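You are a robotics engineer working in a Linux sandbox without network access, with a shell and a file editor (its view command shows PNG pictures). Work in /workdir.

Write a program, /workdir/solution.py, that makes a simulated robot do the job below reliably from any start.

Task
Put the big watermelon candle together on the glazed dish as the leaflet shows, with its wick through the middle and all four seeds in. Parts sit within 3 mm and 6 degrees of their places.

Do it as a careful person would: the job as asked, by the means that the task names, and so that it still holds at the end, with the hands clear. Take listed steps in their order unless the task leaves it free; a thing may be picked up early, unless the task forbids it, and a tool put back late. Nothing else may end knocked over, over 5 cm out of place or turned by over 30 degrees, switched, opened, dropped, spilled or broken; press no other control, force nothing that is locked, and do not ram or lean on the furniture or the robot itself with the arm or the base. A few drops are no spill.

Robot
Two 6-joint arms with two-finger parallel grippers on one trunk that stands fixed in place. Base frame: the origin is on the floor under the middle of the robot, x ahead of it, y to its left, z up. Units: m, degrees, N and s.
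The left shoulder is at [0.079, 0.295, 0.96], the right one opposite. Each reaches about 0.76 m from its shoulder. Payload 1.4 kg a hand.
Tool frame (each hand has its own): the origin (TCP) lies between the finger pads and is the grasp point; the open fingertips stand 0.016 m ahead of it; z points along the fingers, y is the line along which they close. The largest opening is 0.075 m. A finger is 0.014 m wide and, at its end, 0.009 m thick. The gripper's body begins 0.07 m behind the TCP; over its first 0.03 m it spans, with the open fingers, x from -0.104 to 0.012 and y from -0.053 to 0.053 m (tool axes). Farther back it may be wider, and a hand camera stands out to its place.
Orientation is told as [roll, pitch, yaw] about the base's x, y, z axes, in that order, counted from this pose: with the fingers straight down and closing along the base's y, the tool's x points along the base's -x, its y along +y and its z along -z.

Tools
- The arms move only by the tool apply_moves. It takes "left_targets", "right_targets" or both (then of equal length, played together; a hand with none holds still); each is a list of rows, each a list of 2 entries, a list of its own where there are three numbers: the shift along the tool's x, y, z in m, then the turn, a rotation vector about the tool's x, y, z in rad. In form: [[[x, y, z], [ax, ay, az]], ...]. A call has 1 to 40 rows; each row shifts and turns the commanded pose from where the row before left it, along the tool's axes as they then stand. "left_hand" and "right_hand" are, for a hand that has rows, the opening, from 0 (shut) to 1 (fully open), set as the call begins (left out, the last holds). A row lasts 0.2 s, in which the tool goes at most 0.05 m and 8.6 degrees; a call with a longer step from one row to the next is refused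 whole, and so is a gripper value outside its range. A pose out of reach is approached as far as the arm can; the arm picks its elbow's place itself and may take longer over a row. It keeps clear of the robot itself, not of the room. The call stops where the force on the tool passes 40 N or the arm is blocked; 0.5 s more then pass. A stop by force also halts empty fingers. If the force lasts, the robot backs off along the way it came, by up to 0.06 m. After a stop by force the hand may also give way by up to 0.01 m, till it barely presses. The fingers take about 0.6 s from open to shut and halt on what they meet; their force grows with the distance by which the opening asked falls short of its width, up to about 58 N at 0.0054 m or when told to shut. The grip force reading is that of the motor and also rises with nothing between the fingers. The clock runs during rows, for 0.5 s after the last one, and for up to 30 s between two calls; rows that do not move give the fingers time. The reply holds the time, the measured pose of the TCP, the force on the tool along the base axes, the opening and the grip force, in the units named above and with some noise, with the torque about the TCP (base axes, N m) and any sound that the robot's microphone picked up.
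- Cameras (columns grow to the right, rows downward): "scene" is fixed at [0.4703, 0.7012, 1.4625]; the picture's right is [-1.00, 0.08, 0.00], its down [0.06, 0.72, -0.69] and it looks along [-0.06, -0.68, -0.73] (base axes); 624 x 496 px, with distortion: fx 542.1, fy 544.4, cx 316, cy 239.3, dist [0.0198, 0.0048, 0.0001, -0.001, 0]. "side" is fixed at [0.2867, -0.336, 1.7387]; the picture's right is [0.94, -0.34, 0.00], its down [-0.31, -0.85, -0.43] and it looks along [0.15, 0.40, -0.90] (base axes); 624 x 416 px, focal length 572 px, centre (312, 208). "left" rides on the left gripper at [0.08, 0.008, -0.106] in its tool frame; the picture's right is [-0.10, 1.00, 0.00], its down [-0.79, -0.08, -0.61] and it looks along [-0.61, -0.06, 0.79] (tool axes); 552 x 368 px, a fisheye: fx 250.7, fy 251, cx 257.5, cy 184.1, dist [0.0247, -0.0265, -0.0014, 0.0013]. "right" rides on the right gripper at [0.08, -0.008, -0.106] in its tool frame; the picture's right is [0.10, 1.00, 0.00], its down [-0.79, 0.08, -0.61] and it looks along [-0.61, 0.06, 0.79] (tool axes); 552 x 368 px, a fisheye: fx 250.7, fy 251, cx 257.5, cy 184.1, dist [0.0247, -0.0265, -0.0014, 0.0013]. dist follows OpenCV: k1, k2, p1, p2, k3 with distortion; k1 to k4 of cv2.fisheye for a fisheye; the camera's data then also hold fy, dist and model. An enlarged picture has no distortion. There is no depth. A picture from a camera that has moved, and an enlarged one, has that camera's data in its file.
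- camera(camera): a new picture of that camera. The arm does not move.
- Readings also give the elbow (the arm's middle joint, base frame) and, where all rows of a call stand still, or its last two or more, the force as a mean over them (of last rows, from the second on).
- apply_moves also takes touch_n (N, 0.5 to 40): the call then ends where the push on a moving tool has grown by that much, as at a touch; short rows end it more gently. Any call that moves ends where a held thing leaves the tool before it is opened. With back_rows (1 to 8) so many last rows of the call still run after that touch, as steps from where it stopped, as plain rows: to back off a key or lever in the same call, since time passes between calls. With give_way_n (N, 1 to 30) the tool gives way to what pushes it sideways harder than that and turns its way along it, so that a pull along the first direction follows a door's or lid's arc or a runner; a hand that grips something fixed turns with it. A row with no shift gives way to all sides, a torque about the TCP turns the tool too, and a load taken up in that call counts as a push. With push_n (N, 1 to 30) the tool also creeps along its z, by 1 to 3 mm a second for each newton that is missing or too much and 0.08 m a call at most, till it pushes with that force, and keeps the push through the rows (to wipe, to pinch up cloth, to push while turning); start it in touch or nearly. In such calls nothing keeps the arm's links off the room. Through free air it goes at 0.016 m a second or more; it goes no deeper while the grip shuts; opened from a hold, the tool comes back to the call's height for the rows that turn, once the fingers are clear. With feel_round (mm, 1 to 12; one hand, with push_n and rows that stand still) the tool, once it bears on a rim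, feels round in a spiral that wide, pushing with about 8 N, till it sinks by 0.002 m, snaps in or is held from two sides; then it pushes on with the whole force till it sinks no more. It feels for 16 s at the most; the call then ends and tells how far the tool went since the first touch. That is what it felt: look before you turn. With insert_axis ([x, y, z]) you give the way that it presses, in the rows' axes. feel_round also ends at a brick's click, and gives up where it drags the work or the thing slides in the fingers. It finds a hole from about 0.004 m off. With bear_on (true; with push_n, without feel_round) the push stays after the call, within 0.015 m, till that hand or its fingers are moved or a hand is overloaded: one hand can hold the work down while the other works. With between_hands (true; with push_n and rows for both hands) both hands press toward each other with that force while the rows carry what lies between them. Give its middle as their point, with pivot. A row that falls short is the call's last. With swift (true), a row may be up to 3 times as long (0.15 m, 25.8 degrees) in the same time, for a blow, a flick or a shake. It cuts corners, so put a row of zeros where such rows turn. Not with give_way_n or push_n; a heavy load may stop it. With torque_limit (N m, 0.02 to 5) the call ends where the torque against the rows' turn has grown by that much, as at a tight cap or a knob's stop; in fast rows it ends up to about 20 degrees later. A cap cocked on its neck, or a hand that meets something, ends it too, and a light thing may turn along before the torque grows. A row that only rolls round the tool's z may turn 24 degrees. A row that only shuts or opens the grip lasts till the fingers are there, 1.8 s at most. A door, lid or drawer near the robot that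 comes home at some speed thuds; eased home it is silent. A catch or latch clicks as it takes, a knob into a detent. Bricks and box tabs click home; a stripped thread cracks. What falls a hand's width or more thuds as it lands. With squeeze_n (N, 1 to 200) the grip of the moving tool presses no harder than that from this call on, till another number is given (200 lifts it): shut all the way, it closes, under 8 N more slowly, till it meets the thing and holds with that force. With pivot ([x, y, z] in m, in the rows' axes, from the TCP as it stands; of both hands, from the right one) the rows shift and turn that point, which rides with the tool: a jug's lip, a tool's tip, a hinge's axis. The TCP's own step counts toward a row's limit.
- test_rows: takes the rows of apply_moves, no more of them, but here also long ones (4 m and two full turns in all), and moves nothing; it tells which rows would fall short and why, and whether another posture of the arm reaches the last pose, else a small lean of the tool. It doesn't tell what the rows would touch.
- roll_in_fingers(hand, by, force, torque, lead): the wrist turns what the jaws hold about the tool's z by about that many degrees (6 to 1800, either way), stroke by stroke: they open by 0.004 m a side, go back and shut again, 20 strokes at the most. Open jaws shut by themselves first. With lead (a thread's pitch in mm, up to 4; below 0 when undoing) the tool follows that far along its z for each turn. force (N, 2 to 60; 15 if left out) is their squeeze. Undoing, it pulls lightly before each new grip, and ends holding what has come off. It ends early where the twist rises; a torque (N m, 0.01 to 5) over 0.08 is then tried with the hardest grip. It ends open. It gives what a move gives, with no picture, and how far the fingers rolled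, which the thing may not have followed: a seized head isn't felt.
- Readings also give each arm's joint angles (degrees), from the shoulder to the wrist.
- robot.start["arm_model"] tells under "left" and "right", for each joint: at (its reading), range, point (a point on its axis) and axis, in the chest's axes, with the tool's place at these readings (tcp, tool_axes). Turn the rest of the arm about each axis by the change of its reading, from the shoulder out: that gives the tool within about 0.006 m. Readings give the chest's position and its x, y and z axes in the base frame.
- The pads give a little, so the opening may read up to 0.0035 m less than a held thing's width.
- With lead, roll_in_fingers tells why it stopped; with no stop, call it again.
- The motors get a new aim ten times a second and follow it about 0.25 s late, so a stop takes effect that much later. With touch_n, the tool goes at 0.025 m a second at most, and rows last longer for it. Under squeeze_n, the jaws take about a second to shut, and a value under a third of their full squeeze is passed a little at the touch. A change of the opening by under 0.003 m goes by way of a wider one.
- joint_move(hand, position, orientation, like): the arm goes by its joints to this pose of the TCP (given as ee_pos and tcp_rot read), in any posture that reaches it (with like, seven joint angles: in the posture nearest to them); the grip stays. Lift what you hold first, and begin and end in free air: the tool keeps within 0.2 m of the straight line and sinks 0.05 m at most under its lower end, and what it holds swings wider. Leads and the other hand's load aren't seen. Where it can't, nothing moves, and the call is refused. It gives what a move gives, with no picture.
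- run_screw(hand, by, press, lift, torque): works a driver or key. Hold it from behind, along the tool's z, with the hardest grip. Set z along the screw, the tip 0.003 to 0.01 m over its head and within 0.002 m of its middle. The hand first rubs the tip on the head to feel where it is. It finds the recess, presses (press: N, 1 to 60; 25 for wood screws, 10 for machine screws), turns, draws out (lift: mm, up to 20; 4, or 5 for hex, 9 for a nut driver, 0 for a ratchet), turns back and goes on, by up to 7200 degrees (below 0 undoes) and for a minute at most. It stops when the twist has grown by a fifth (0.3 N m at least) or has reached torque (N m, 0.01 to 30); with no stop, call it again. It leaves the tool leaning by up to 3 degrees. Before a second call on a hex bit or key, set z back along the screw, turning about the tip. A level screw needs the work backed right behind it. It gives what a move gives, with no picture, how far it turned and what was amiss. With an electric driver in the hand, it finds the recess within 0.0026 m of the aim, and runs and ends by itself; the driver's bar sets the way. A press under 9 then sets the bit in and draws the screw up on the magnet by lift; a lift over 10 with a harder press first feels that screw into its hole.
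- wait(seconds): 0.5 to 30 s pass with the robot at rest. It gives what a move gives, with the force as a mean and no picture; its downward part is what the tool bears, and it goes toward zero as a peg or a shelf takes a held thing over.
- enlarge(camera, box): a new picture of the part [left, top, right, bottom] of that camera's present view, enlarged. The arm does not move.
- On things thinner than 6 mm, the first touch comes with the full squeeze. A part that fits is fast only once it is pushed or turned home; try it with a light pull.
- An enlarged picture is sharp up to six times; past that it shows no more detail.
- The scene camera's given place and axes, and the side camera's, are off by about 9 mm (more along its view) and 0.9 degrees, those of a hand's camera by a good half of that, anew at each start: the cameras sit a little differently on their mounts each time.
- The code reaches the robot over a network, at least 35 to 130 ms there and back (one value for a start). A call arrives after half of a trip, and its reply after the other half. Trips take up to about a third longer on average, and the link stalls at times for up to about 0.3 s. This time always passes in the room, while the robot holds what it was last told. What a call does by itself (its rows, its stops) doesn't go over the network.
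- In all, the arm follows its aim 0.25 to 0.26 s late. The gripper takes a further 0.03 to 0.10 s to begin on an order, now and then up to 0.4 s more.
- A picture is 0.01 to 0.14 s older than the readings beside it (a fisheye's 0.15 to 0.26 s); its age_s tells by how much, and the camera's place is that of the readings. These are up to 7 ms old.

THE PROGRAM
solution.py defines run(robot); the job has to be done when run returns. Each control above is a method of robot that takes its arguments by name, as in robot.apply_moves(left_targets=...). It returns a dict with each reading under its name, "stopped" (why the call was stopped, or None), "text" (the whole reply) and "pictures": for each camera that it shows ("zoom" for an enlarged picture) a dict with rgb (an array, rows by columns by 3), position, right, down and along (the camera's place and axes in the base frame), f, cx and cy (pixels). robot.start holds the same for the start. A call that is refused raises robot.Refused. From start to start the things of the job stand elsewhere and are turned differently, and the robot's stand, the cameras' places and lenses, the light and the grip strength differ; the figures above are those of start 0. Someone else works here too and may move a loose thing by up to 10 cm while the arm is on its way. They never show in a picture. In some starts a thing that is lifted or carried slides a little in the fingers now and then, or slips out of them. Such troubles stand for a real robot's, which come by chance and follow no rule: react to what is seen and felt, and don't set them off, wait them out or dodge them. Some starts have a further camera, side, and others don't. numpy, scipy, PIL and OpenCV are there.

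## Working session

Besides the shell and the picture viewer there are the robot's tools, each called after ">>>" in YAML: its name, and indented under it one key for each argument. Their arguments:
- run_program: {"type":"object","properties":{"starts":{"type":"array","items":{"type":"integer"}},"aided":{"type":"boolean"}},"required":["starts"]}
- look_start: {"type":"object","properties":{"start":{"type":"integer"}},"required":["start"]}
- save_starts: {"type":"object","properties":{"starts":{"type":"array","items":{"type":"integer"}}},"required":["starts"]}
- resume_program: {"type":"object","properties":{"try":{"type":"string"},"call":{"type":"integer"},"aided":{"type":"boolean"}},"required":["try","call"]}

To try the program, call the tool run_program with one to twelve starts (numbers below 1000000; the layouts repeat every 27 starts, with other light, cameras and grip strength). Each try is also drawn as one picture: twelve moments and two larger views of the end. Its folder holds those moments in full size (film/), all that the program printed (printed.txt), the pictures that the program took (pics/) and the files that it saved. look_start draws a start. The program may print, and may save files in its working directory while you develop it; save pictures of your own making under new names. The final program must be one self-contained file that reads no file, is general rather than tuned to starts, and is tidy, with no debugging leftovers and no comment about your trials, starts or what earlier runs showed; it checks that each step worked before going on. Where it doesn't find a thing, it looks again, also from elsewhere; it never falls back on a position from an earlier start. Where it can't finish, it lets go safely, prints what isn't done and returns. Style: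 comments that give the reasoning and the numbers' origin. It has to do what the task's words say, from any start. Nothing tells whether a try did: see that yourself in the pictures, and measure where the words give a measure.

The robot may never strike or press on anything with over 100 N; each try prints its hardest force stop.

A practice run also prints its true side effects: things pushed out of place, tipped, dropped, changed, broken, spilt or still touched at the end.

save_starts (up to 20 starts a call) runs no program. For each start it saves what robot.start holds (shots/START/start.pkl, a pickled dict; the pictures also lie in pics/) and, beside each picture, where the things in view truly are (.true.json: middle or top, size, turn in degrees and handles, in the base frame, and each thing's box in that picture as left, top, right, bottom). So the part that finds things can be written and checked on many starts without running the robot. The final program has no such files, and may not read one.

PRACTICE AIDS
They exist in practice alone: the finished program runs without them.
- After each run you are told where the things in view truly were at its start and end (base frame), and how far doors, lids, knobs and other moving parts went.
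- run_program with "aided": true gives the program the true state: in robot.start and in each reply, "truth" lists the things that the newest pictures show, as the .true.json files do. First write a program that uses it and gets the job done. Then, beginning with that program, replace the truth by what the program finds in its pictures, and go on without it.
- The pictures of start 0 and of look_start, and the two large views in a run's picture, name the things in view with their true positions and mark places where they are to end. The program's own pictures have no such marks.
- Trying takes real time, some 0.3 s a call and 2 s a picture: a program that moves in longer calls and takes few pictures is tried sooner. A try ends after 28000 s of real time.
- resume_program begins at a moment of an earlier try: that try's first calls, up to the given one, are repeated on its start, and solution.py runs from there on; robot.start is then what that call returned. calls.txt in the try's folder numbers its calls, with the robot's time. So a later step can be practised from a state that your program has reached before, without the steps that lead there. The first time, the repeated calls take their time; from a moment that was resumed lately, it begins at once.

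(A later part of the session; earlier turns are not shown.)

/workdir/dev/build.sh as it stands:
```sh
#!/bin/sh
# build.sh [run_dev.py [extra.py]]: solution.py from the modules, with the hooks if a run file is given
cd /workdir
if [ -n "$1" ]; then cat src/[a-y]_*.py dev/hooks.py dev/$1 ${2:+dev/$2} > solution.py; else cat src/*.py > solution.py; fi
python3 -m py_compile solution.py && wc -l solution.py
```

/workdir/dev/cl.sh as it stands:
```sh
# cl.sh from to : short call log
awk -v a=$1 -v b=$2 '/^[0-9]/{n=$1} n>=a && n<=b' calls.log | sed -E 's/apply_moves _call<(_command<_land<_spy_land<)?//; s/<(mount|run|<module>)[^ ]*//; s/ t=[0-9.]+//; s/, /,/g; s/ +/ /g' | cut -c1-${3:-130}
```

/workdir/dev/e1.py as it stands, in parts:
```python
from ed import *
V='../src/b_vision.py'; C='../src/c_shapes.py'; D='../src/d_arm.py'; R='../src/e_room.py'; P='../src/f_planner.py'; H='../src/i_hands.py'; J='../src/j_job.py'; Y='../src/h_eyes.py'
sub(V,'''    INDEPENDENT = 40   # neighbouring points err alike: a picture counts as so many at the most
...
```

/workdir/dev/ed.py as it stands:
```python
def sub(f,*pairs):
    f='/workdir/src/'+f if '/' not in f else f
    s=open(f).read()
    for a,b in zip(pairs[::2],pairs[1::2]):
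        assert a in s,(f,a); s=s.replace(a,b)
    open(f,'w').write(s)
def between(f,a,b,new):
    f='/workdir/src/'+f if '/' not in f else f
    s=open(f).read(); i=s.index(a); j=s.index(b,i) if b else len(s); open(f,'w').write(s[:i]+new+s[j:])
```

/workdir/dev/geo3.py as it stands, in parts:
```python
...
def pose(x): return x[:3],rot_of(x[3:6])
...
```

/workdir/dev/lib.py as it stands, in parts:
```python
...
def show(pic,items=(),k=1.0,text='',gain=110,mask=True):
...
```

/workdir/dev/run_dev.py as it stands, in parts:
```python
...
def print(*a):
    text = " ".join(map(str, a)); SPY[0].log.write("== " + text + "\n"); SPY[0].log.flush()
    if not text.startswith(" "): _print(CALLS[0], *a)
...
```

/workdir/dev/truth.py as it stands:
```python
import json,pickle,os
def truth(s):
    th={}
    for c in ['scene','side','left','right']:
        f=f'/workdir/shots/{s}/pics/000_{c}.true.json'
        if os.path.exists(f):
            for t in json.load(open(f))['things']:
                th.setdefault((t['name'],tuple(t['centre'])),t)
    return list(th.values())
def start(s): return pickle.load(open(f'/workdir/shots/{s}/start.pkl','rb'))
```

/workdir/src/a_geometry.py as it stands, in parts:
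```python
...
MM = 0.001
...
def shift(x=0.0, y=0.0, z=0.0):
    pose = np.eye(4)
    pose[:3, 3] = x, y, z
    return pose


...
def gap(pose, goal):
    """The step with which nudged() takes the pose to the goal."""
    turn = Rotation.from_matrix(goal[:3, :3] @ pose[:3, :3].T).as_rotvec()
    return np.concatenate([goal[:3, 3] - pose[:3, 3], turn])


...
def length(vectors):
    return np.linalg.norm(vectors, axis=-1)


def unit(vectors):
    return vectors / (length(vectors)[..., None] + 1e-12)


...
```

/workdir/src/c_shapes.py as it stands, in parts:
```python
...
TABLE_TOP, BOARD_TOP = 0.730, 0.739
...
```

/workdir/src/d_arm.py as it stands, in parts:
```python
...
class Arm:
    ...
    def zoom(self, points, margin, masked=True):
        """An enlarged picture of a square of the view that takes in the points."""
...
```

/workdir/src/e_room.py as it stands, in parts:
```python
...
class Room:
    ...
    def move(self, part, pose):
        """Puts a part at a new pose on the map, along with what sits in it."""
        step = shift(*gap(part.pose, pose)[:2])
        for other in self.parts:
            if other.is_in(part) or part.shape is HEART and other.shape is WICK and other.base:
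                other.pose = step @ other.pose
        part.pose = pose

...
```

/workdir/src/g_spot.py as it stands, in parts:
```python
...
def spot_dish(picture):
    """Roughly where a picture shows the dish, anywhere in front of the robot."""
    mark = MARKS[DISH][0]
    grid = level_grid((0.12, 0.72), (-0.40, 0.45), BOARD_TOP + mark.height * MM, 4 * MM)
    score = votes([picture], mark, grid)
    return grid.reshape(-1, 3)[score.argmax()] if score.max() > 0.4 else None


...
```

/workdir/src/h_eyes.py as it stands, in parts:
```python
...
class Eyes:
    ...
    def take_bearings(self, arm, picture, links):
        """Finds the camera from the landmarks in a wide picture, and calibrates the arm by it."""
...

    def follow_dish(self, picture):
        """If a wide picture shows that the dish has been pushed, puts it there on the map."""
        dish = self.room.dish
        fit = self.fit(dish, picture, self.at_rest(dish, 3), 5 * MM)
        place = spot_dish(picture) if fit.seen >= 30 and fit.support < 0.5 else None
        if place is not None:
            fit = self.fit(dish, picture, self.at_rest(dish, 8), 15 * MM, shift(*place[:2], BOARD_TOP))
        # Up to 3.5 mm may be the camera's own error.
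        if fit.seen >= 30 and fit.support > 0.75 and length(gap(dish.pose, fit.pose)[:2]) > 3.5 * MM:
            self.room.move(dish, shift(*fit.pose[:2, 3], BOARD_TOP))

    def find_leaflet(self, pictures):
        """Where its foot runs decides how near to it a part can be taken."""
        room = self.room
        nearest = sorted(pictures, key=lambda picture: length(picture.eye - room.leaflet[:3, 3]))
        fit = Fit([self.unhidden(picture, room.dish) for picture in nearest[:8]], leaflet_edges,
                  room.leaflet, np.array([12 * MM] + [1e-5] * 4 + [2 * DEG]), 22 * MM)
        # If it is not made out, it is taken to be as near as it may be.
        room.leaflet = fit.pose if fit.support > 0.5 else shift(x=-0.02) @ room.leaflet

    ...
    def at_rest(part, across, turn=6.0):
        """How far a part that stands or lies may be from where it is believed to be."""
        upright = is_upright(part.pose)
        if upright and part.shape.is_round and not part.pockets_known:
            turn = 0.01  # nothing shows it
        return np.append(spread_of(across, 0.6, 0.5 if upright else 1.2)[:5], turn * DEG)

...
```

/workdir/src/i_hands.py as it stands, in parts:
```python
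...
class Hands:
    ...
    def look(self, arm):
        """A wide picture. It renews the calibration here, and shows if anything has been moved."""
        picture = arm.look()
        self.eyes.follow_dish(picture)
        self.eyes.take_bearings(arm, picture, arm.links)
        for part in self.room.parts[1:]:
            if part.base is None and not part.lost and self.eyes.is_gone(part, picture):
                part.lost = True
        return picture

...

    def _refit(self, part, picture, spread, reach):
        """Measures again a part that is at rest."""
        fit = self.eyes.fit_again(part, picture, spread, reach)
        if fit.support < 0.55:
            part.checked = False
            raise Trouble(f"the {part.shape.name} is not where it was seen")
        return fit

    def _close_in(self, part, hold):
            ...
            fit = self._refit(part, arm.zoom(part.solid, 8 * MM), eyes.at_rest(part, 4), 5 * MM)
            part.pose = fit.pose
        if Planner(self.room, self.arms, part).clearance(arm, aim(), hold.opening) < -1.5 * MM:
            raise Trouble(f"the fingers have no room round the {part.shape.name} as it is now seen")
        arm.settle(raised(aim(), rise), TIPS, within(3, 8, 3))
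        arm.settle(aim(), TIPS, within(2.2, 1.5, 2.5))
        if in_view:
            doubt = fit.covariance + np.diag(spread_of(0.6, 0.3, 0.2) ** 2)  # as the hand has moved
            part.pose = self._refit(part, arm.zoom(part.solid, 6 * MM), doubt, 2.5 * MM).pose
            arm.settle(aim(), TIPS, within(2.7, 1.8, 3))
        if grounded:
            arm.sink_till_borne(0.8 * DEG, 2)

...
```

View /tmp/m.png

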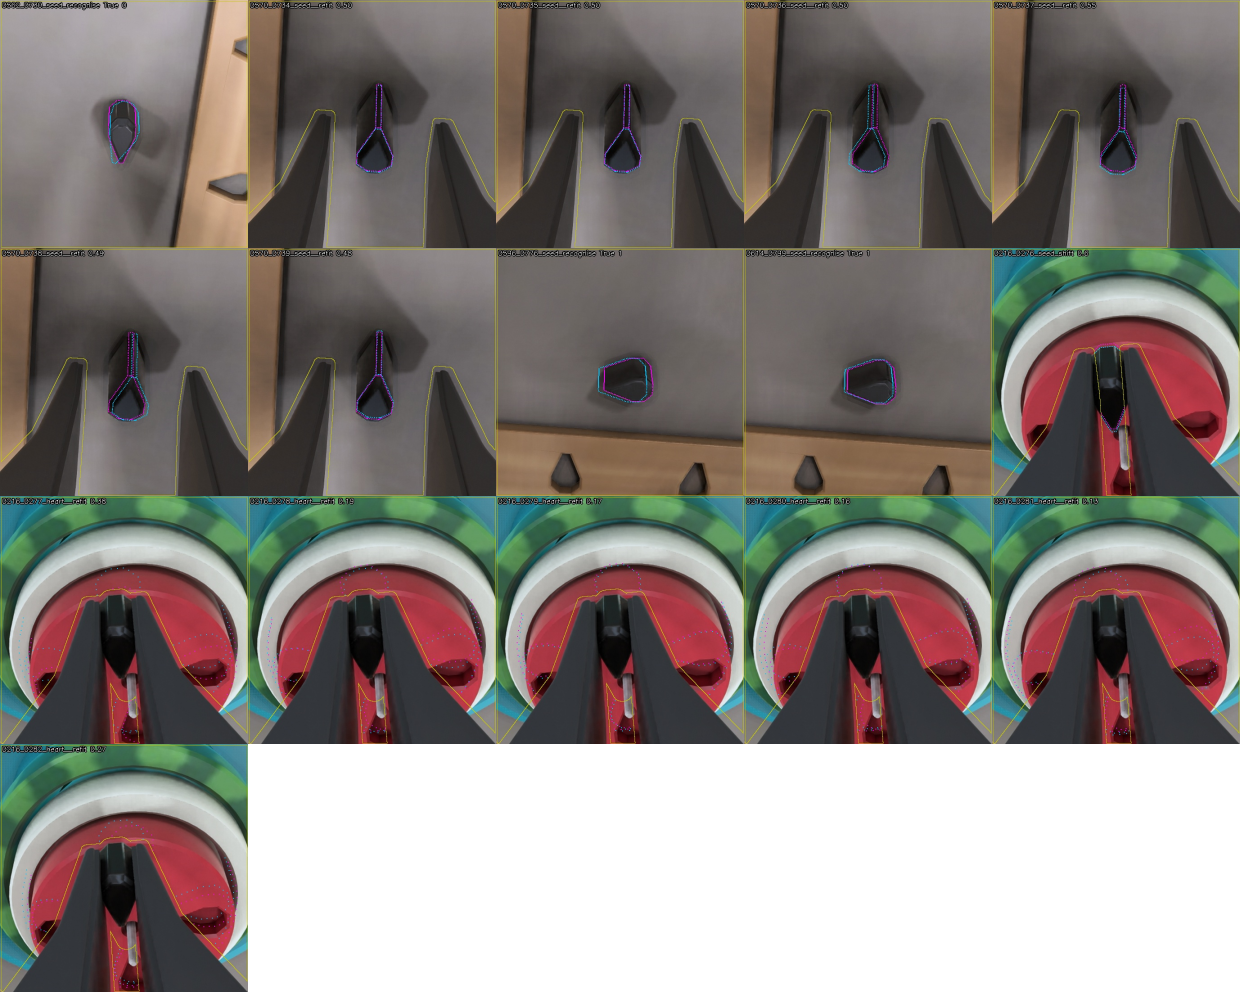

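```bash
cd /workdir/runs/028_start4; grep -E "^0(1[6-9]|2[0-4])" fits.log | grep -v "best_guess\|seed__refit" | cut -c1-150; sh ../../dev/cl.sh 209 216 130; sh ../../dev/cl.sh 316 329 130
```

```text
0160_0091_dish_follow_dish look sup 1.00 n 51 moved [-0.1 -0.6  0.4 -0.   0.1 -0. ] at [373.9  89.1 739.4]
0160_0092__take_bearings look sup 0.98 n 103 moved [ 0.2 -0.4  0.7 -0.  -0.1 -0.1] at [554.4 262.6 918.8]
0161_0093_heart__refit _close_in sup 0.73 n 260 moved [ 0.2 -0.7  0.   0.2 -0.1 -0.1] at [532.3 190.3 739. ]
0167_0094_heart__refit _close_in sup 0.70 n 260 moved [ 0.  -0.3  0.1 -0.  -0.  -0. ] at [532.3 190.  739. ]
0167_0095_heart__refit _close_in sup 0.69 n 260 moved [ 0.  -0.3  0.1 -0.  -0.  -0. ] at [532.3 190.  739. ]
0167_0096_heart__refit _close_in sup 0.70 n 260 moved [-0.8 -0.2  0.1 -0.  -0.  -0. ] at [532.3 190.1 739.1]
0167_0097_heart__refit _close_in sup 0.70 n 260 moved [ 0.  -1.   0.2 -0.   0.   0. ] at [532.3 190.1 739.1]
0167_0098_heart__refit _close_in sup 0.70 n 260 moved [ 0.8 -0.3  0.  -0.   0.  -0. ] at [532.3 190.  739. ]
0167_0099_heart__refit _close_in sup 0.70 n 260 moved [-0.   0.5 -0.  -0.  -0.  -0. ] at [532.3 190.  738.9]
0170_0100_heart__fit_held _check_held sup 0.73 n 225 moved [-0.8  0.3  0.2  0.3  0.8 -0.3] at [533.4 189.6 759.3]
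0174_0101_heart__fit_held _check_held sup 0.87 n 224 moved [-0.  -0.   0.2 -0.1 -0.2  0.1] at [373.9  89.9 837.6]
0174_0102_pith__refit _line_up sup 1.00 n 82 moved [ 0.4  1.1 -0.2  0.1 -0.4 -0. ] at [374.5  89.  755.2]
0183_0103_dish_seated_fit check_seats sup 1.00 n 82 moved [ 0.7  0.8  0.1  0.  -0.3 -0. ] at [374.7  90.5 739.1]
0183_0104_pith_seated_fit check_seats sup 0.92 n 83 moved [ 1.3 -0.2 -0.   0.1 -0.1  0. ] at [375.4  87.7 755.4]
0183_0105_heart_seated_fit check_seats sup 0.81 n 172 moved [-0.5 -0.5 -0.  -0.1 -0.  -0.5] at [374.9  88.  761.9]
0183_0106_dish_seated_fit check_seats sup 0.99 n 82 moved [-0. -0.  0. -0. -0. -0.] at [374.   89.7 739. ]
0183_0107_pith_seated_fit check_seats sup 0.91 n 88 moved [ 0.1  0.1 -0.   0.1 -0.  -0. ] at [375.4  87.8 755.4]
0183_0108_wick_seated_fit check_seats sup 1.00 n 15 moved [-0.6 -0.3  0.  -0.  -0.   0. ] at [374.3  87.8 761.4]
0188_0109_dish_follow_dish look sup 1.00 n 18 moved [ 0.1  0.2  0.   0.  -0.   0. ] at [374.1  89.9 739. ]
0188_0110__take_bearings look sup 0.99 n 153 moved [ 0.3 -0.1 -0.8 -0.   0.1 -0. ] at [388.7  41.7 887.7]
0191_0123_dish_follow_dish look sup 0.96 n 26 moved [ 0.2 -1.3  0.1 -0.2 -0.   0. ] at [374.3  88.4 739.1]
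0191_0124__take_bearings look sup 0.99 n 138 moved [ 0.3 -0.9  0.6  0.  -0.  -0. ] at [455.  185.8 888.7]
0195_0137_dish_follow_dish look sup 0.75 n 71 moved [-0.4  0.7 -0.1  0.1  0.1  0. ] at [373.6  90.3 738.9]
0195_0138__take_bearings look sup 0.91 n 228 moved [-0.8 -0.1  0.4  0.   0.1  0. ] at [ 235.9 -148.5  922.3]
0198_0151_dish_follow_dish look sup 0.86 n 43 moved [3.3 7.  0.2 0.3 1.4 0. ] at [377.4  96.7 739.2]
0198_0152__take_bearings look sup 0.84 n 188 moved [ 0.2  0.5 -0.   0.1 -0.1 -0.1] at [ 328.1 -213.2  922.5]
0205_0273_dish_follow_dish look sup 0.00 n 4 moved [0. 0. 0. 0. 0. 0.] at [377.4  96.7 739. ]
0205_0274__take_bearings look sup 0.99 n 153 moved [-0.4  0.2 -0.1  0.1 -0.1  0.1] at [ 272.7 -197.7  878.5]
0211_0276_seed_shift -0.4
0216_0276_seed_shift 0.6
0216_0277_heart__refit _line_up sup 0.38 n 81 moved [-1.1 -5.1  0.3  0.1 -0.2  3.6] at [377.2  90.  762.2]
0216_0278_heart__refit _line_up sup 0.19 n 102 moved [ 0.9  0.2  0.  -0.3 -0.   3.1] at [379.1  95.3 761.9]
0216_0279_heart__refit _line_up sup 0.17 n 103 moved [ 0.1  0.5 -0.2 -0.1 -0.2 -0.1] at [379.7  95.6 761.7]
0216_0280_heart__refit _line_up sup 0.16 n 103 moved [ 1.  -1.   0.1 -0.2 -0.1  2.7] at [379.2  95.5 762. ]
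0216_0281_heart__refit _line_up sup 0.13 n 100 moved [ 0.2  1.1 -0.2 -0.1  0.3  5. ] at [377.1  96.2 761.7]
0216_0282_heart__refit _line_up sup 0.27 n 94 moved [-0.5 -2.  -0.1  0.1  0.5 -3.4] at [377.8  91.8 761.8]
0230_0283_dish_follow_dish look sup 1.00 n 88 moved [-2.5 -6.8 -0.2 -0.2  0.1 -0. ] at [374.8  89.9 738.8]
0230_0284__take_bearings look sup 0.93 n 296 moved [-0.1  0.1 -0.6 -0.  -0.1  0.1] at [302.7  99.1 992.7]
0231_0285_dish_seated_fit check_seats sup 1.00 n 88 moved [-0.   0.2 -0.1 -0.1 -0.2 -0. ] at [374.8  90.1 738.9]
0231_0286_pith_seated_fit check_seats sup 0.95 n 99 moved [ 0.1 -0.  -0.  -0.  -0.1 -0. ] at [376.3  88.  755.3]
0231_0287_wick_seated_fit check_seats sup 1.00 n 14 moved [-0.2  0.8  0.   0.  -0.  -0. ] at [375.   88.8 761.3]
0231_0288_dish_seated_fit check_seats sup 1.00 n 88 moved [ 0.  -0.  -0.1 -0.  -0.  -0. ] at [374.8  89.9 738.9]
0231_0289_pith_seated_fit check_seats sup 0.95 n 99 moved [ 0.1 -0.  -0.   0.  -0.1  0. ] at [376.4  88.  755.3]
0231_0290_heart_seated_fit check_seats sup 0.72 n 177 moved [-0.3  0.2 -0.  -0.1  0.1 -0.2] at [375.6  88.5 761.9]
0234_0291_dish_follow_dish look sup 1.00 n 61 moved [-0.6 -0.4  0.1 -0.2 -0.1 -0. ] at [374.2  89.5 739.1]
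0234_0292__take_bearings look sup 0.98 n 220 moved [-0.7 -0.3 -0.2 -0.  -0.   0. ] at [212.8   1.7 912.8]
0240_0413_dish_follow_dish look sup 1.00 n 31 moved [-0.9 -0.4  0.2  0.1  0.1 -0. ] at [373.9  89.5 739.2]
0240_0414__take_bearings look sup 0.92 n 137 moved [-0.4 -0.9  0.1  0.1 -0.1  0.1] at [371.4  23.2 870.1]
0246_0418_seed_shift -0.4
209 open_to<take<move_one<_spy_move<advance left n=3 p=[0.3255,-0.1634,0.7713] F=[2.6,-2.3,0.6] w=0.0073 g=28.5 
210 step<rise left n=13 p=[0.3264,-0.1644,0.7938] F=[-0.6,1.0,0.0] w=0.0073 g=29.4 
 turn 0.0 -2.4 0.0 2.1 0.0 0.5 miss -0.02 -0.26 -0.02 -0.30 0.07 -0.04 mm [ 1.2 -1.7 2.6]
211 enlarge zoom<take<move_one<_spy_move<advance<_spy_advance 
212 glide<_travel left n=7 p=[0.3272,-0.1649,0.8087] F=[-0.7,0.4,-0.7] w=0.0073 g=28.7 
 turn 0.0 -1.1 -1.4 2.4 -0.0 -0.1 miss 0.05 0.27 -0.44 0.19 -0.14 -0.07 mm [ 0.4 -0.5 -0.2]
213 glide<_travel left n=40 p=[0.314,0.1419,0.8464] F=[3.7,-3.2,-0.4] w=0.0073 g=29.2 
214 glide<_travel left n=1 p=[0.3125,0.1402,0.846] F=[-0.1,0.7,0.0] w=0.0073 g=29.1 
 turn 15.7 -48.0 67.5 -17.5 1.5 -191.2 miss -0.08 -0.11 0.36 -0.47 -0.09 0.05 mm [-0.5 -0.4 -0.9]
215 glide<_travel left n=11 p=[0.3928,0.0982,0.8456] F=[-0.4,1.4,-0.7] w=0.0073 g=28.7 
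 turn 2.4 17.5 -25.0 7.6 0.1 -2.4 miss 0.08 -0.10 0.39 -0.31 -0.04 0.07 mm [-0.5 0.9 -1. ]
216 enlarge zoom<_line_up<put<move_one<_spy_move<advance 
== the heart is not where it was seen
316 glide<_travel right n=25 p=[0.2883,-0.3948,1.0034] F=[-0.1,0.1,0.3] w=0.075 g=0.1 
 turn -70.2 -49.7 48.1 6.4 -7.4 -19.1 miss 0.03 -0.32 -0.02 0.10 -0.17 -0.17 mm [-0.7 -0. 1.4]
317 glide<_travel left n=23 p=[0.5658,0.1103,0.8029] F=[-6.6,2.5,-0.8] w=0.024 g=0.1 
 turn -37.6 73.0 -63.0 -10.6 -11.1 -40.7 miss 0.05 -0.09 0.21 -1.15 -0.12 -0.28 mm [ 4.2 -1.2 0.3]
318 glide<_travel left n=7 p=[0.5595,0.1123,0.7862] F=[-7.1,1.4,-1.4] w=0.024 g=0.0 
 turn -0.1 0.7 2.0 -1.7 0.1 0.3 miss -0.00 -0.09 0.42 0.14 0.04 -0.15 mm [-2. 0.9 -1.3]
319 camera look<look<_close_in<take<move_one<_spy_move 
320 enlarge zoom<_close_in<take<move_one<_spy_move<advance 
321 step<settle left n=14 p=[0.564,0.1121,0.7847] F=[-2.7,0.6,-1.1] w=0.024 g=0.1 
 turn 0.0 0.0 0.0 -0.7 0.8 1.3 miss -0.06 0.13 0.16 -0.78 0.03 0.10 mm [ 1.8 -1.2 -1.6]
322 step<settle left n=18 p=[0.5588,0.1137,0.7604] F=[4.6,-1.2,-0.7] w=0.024 g=0.1 
 turn 0.0 0.0 4.3 -4.5 0.7 0.0 miss 0.01 0.68 -0.13 0.33 -0.20 0.00 mm [-3.1 0.5 -5.6]
323 step<settle left n=14 p=[0.5633,0.1127,0.7724] F=[-3.3,1.6,-0.2] w=0.024 g=0.2 
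 turn 0.0 0.0 -1.2 0.9 0.7 0.0 miss -0.03 -0.34 -0.79 0.74 0.08 -0.02 mm [ 1.9 -0.7 6.5]
324 step<settle left n=11 p=[0.5605,0.1141,0.7631] F=[3.0,-0.2,-1.6] w=0.024 g=0.3 
 turn 0.0 0.0 1.5 -1.4 0.0 0.0 miss 0.05 0.19 0.24 -0.04 -0.02 0.01 mm [-1.5 0.9 -2.8]
325 step<settle left n=12 p=[0.5605,0.1141,0.7633] F=[-0.7,-0.1,-1.2] w=0.024 g=0.1 
 turn 0.0 0.0 0.7 0.7 0.0 0.0 miss -0.00 0.05 0.48 -0.36 0.00 0.00 mm [-1. 0.4 -2.5]
326 step<settle left n=12 p=[0.5648,0.1126,0.7691] F=[1.3,0.5,-0.3] w=0.024 g=0.0 
 turn 0.0 0.0 0.7 0.7 0.0 0.0 miss 0.03 -0.05 -0.58 -0.07 -0.08 0.01 mm [ 3.2 -1.1 3.3]
327 step<settle left n=12 p=[0.5574,0.1155,0.7619] F=[-4.8,1.6,-0.3] w=0.024 g=0.1 
 turn 0.0 0.0 0.7 0.0 0.0 0.0 miss 0.03 -0.05 0.96 -0.05 0.00 -0.04 mm [-4.2 1.7 -4. ]
328 step<settle left n=12 p=[0.5682,0.1112,0.773] F=[3.8,-2.0,0.6] w=0.024 g=0.0 
 turn 0.0 0.0 -0.9 0.0 -0.7 -0.7 miss -0.03 -0.06 -1.34 0.00 0.06 -0.11 mm [ 6.6 -2.4 7. ]
== the left arm does not come to its aim
329 joint_move take_aim<recover<advance<_spy_advance<build 
```

```bash
cd /workdir/runs; python3 - <<'E'
import pickle,numpy as np
np.set_printoptions(precision=2,suppress=True,linewidth=200)
D=np.pi/180
L=pickle.load(open('028_start4/lands.pkl','rb'))
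for l in L:
    if 315<=l['call']<=341 and l['hand']=='left':
        j=2; print(l['call'],'elbow q0 %.2f start %.2f end %.2f got %.2f'%tuple(l[k][j]/D for k in('q0','start','end','q')),'leads',l['leads'][:,j]/D,'| wrist %.2f %.2f %.2f %.2f'%tuple(l[k][3]/D for k in('q0','start','end','q')),l['leads'][:,3]/D, l['q']/D)
E
```

```text
317 elbow q0 103.89 start 103.89 end 40.92 got 41.12 leads [ 0.67 -1.21] | wrist 71.97 71.97 61.38 60.22 [ 1.3  -1.28] [-19.14  66.71  41.12  60.22 -16.8  -55.39]
318 elbow q0 41.12 start 41.12 end 43.10 got 43.52 leads [ 0.66 -1.24] | wrist 60.22 60.22 58.54 58.68 [ 1.33 -1.19] [-19.2   67.35  43.52  58.68 -16.63 -55.24]
321 elbow q0 43.52 start 43.52 end 43.52 got 43.68 leads [ 0.6  -1.27] | wrist 58.68 58.69 57.99 57.21 [ 1.33 -1.21] [-19.27  67.48  43.68  57.21 -15.8  -53.88]
322 elbow q0 43.68 start 43.68 end 48.01 got 47.88 leads [ 0.6  -1.27] | wrist 57.21 57.21 52.68 53.01 [ 1.41 -1.  ] [-19.26  68.16  47.88  53.01 -15.88 -53.88]
323 elbow q0 47.88 start 47.88 end 46.64 got 45.84 leads [ 0.64 -1.25] | wrist 53.01 53.01 53.91 54.65 [ 1.36 -1.11] [-19.29  67.82  45.84  54.65 -15.6  -53.9 ]
324 elbow q0 45.84 start 45.84 end 47.33 got 47.58 leads [ 0.72 -1.04] | wrist 54.65 54.65 53.22 53.17 [ 1.15 -1.2 ] [-19.25  68.    47.58  53.17 -15.62 -53.9 ]
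325 elbow q0 47.58 start 46.25 end 46.95 got 47.43 leads [ 0.64 -1.07] | wrist 53.17 52.96 53.66 53.30 [ 1.16 -1.18] [-19.25  68.05  47.43  53.3  -15.62 -53.9 ]
326 elbow q0 47.43 start 46.16 end 46.86 got 46.28 leads [ 0.47 -1.14] | wrist 53.30 53.03 53.73 53.66 [ 1.28 -1.13] [-19.22  68.    46.28  53.66 -15.7  -53.89]
327 elbow q0 46.28 start 46.26 end 46.96 got 47.91 leads [ 0.67 -1.06] | wrist 53.66 53.66 53.66 53.61 [ 1.31 -1.12] [-19.19  67.94  47.91  53.61 -15.7  -53.93]
328 elbow q0 47.91 start 47.91 end 47.05 got 45.71 leads [ 0.46 -1.14] | wrist 53.61 53.61 53.61 53.62 [ 1.31 -1.12] [-19.22  67.88  45.71  53.62 -15.82 -54.26]
331 elbow q0 45.84 start 45.84 end 45.84 got 46.21 leads [ 0.6  -1.27] | wrist 53.55 53.55 54.95 55.41 [ 1.41 -1.  ] [-19.22  66.12  46.21  55.41 -15.82 -54.54]
335 elbow q0 46.27 start 46.27 end 45.20 got 44.63 leads [ 0.6  -1.27] | wrist 55.41 55.41 56.88 57.03 [ 1.25 -1.06] [-19.11  66.6   44.63  57.03 -16.03 -53.88]
338 elbow q0 44.63 start 44.63 end 49.80 got 49.38 leads [ 0.63 -1.18] | wrist 57.03 57.03 50.78 51.28 [ 1.23 -1.07] [-19.14  67.3   49.38  51.28 -15.99 -53.3 ]
339 elbow q0 49.38 start 49.38 end 48.39 got 48.54 leads [ 0.78 -1.12] | wrist 51.28 51.34 52.04 52.04 [ 1.16 -1.25] [-19.17  67.2   48.54  52.04 -15.98 -53.4 ]
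```

```bash
cd /workdir/dev; cat > /tmp/a.py <<'E'
import sys,re; sys.path.insert(0,'/workdir/dev')
from lib import *
out=[]
for d in sorted(glob.glob('/workdir/runs/028*')+glob.glob('/workdir/runs/030*')):
    log={l.split()[0]:l for l in open(d+'/fits.log')}
    for f in sorted(glob.glob(d+'/fit_*follow_dish.pkl')):
        F=pickle.load(open(f,'rb')); eye=F['pics'][0]['pose'][:3,3]; l=log[f.split('fit_')[1][:-4]].split()
        ray=F['guess'][:3,3]-eye
        out.append((length(gap(F['guess'],F['pose'])[:2])/MM,float(l[3]),int(l[5]),-ray[2]/length(ray),length(ray),d[-11:]+' '+l[0][:4]))
print(len(out))
for o in sorted(out,reverse=True)[:22]: print('%.1f sup %.2f n %d steep %.2f dist %.2f %s'%o)
g=np.array([o[:5] for o in out if o[2]>=50 and o[3]>.65 and o[1]>.75]); print(len(g),np.percentile(g[:,0],[50,90,99,100]))
E
OMP_NUM_THREADS=1 python3 /tmp/a.py
```

```text
229
14.8 sup 1.00 n 9 steep 0.44 dist 0.38 /028_start4 0082
14.5 sup 1.00 n 7 steep 0.43 dist 0.34 /028_start2 0254
13.3 sup 1.00 n 8 steep 0.43 dist 0.34 /030_start2 0303
10.4 sup 0.88 n 8 steep 0.50 dist 0.36 028_start22 0535
9.7 sup 1.00 n 12 steep 0.51 dist 0.37 /030_start2 0212
9.7 sup 1.00 n 9 steep 0.50 dist 0.36 028_start22 0552
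9.4 sup 0.92 n 13 steep 0.51 dist 0.37 /028_start2 0212
9.3 sup 1.00 n 9 steep 0.50 dist 0.36 028_start22 0518
9.1 sup 1.00 n 16 steep 0.52 dist 0.35 /028_start0 0205
8.5 sup 0.00 n 5 steep 0.47 dist 0.36 028_start22 0589
8.1 sup 0.69 n 39 steep 0.47 dist 0.39 028_start22 0450
8.1 sup 0.74 n 43 steep 0.44 dist 0.35 /028_start4 0288
7.9 sup 0.95 n 22 steep 0.55 dist 0.34 /030_start2 0209
7.8 sup 0.86 n 43 steep 0.51 dist 0.36 /028_start4 0198
7.3 sup 1.00 n 22 steep 0.55 dist 0.34 /028_start2 0209
7.2 sup 1.00 n 88 steep 0.96 dist 0.27 /028_start4 0230
6.8 sup 0.80 n 20 steep 0.49 dist 0.25 /028_start0 0377
6.7 sup 1.00 n 10 steep 0.53 dist 0.33 /028_start0 0107
6.6 sup 0.00 n 5 steep 0.47 dist 0.37 028_start22 0640
6.2 sup 0.00 n 5 steep 0.48 dist 0.38 /028_start0 0208
5.5 sup 0.76 n 62 steep 0.41 dist 0.44 /028_start2 0077
5.4 sup 0.89 n 38 steep 0.52 dist 0.35 028_start22 0572
42 [0.9  2.5  6.43 7.23]
```

```bash
cd /workdir; cat > /tmp/e.py <<'E'
import sys; sys.path.insert(0,'/workdir/dev')
from ed import *
between('h_eyes.py','    def follow_dish','    def find_leaflet','''    def follow_dish(self, picture):
        """If a wide picture shows that the dish has been pushed, puts it there on the map."""
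        dish = self.room.dish
        if unit(picture.eye - dish.middle)[2] < 0.65:  # a flatter view can err by a centimetre
            return
        fit = self.fit(dish, picture, self.at_rest(dish, 3), 5 * MM)
        place = spot_dish(picture) if fit.seen >= 50 and fit.support < 0.5 else None
        if place is not None:
            fit = self.fit(dish, picture, self.at_rest(dish, 8), 15 * MM, shift(*place[:2], BOARD_TOP))
        # Up to 3.5 mm may be the camera's own error.
        if fit.seen >= 50 and fit.support > 0.75 and length(gap(dish.pose, fit.pose)[:2]) > 3.5 * MM:
            self.room.move(dish, shift(*fit.pose[:2, 3], BOARD_TOP))

''')
sub('i_hands.py','''        self.eyes.follow_dish(picture)
        self.eyes.take_bearings(arm, picture, arm.links)
''','''        self.eyes.take_bearings(arm, picture, arm.links)
        self.eyes.follow_dish(picture)
''','''    def _refit(self, part, picture, spread, reach):''','''    def _refit(self, part, picture, spread, reach, enough=0.55):''','''        if fit.support < 0.55:
            part.checked''','''        if fit.support < enough:
            part.checked''','''            part.pose = self._refit(part, arm.zoom(part.solid, 6 * MM), doubt, 2.5 * MM).pose
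''','''            # In the hand's shadow, fewer of its edges show.
            part.pose = self._refit(part, arm.zoom(part.solid, 6 * MM), doubt, 2.5 * MM, 0.4).pose
''')
E
python3 /tmp/e.py; sh dev/build.sh run_dev.py
```

```text
2695 solution.py
```

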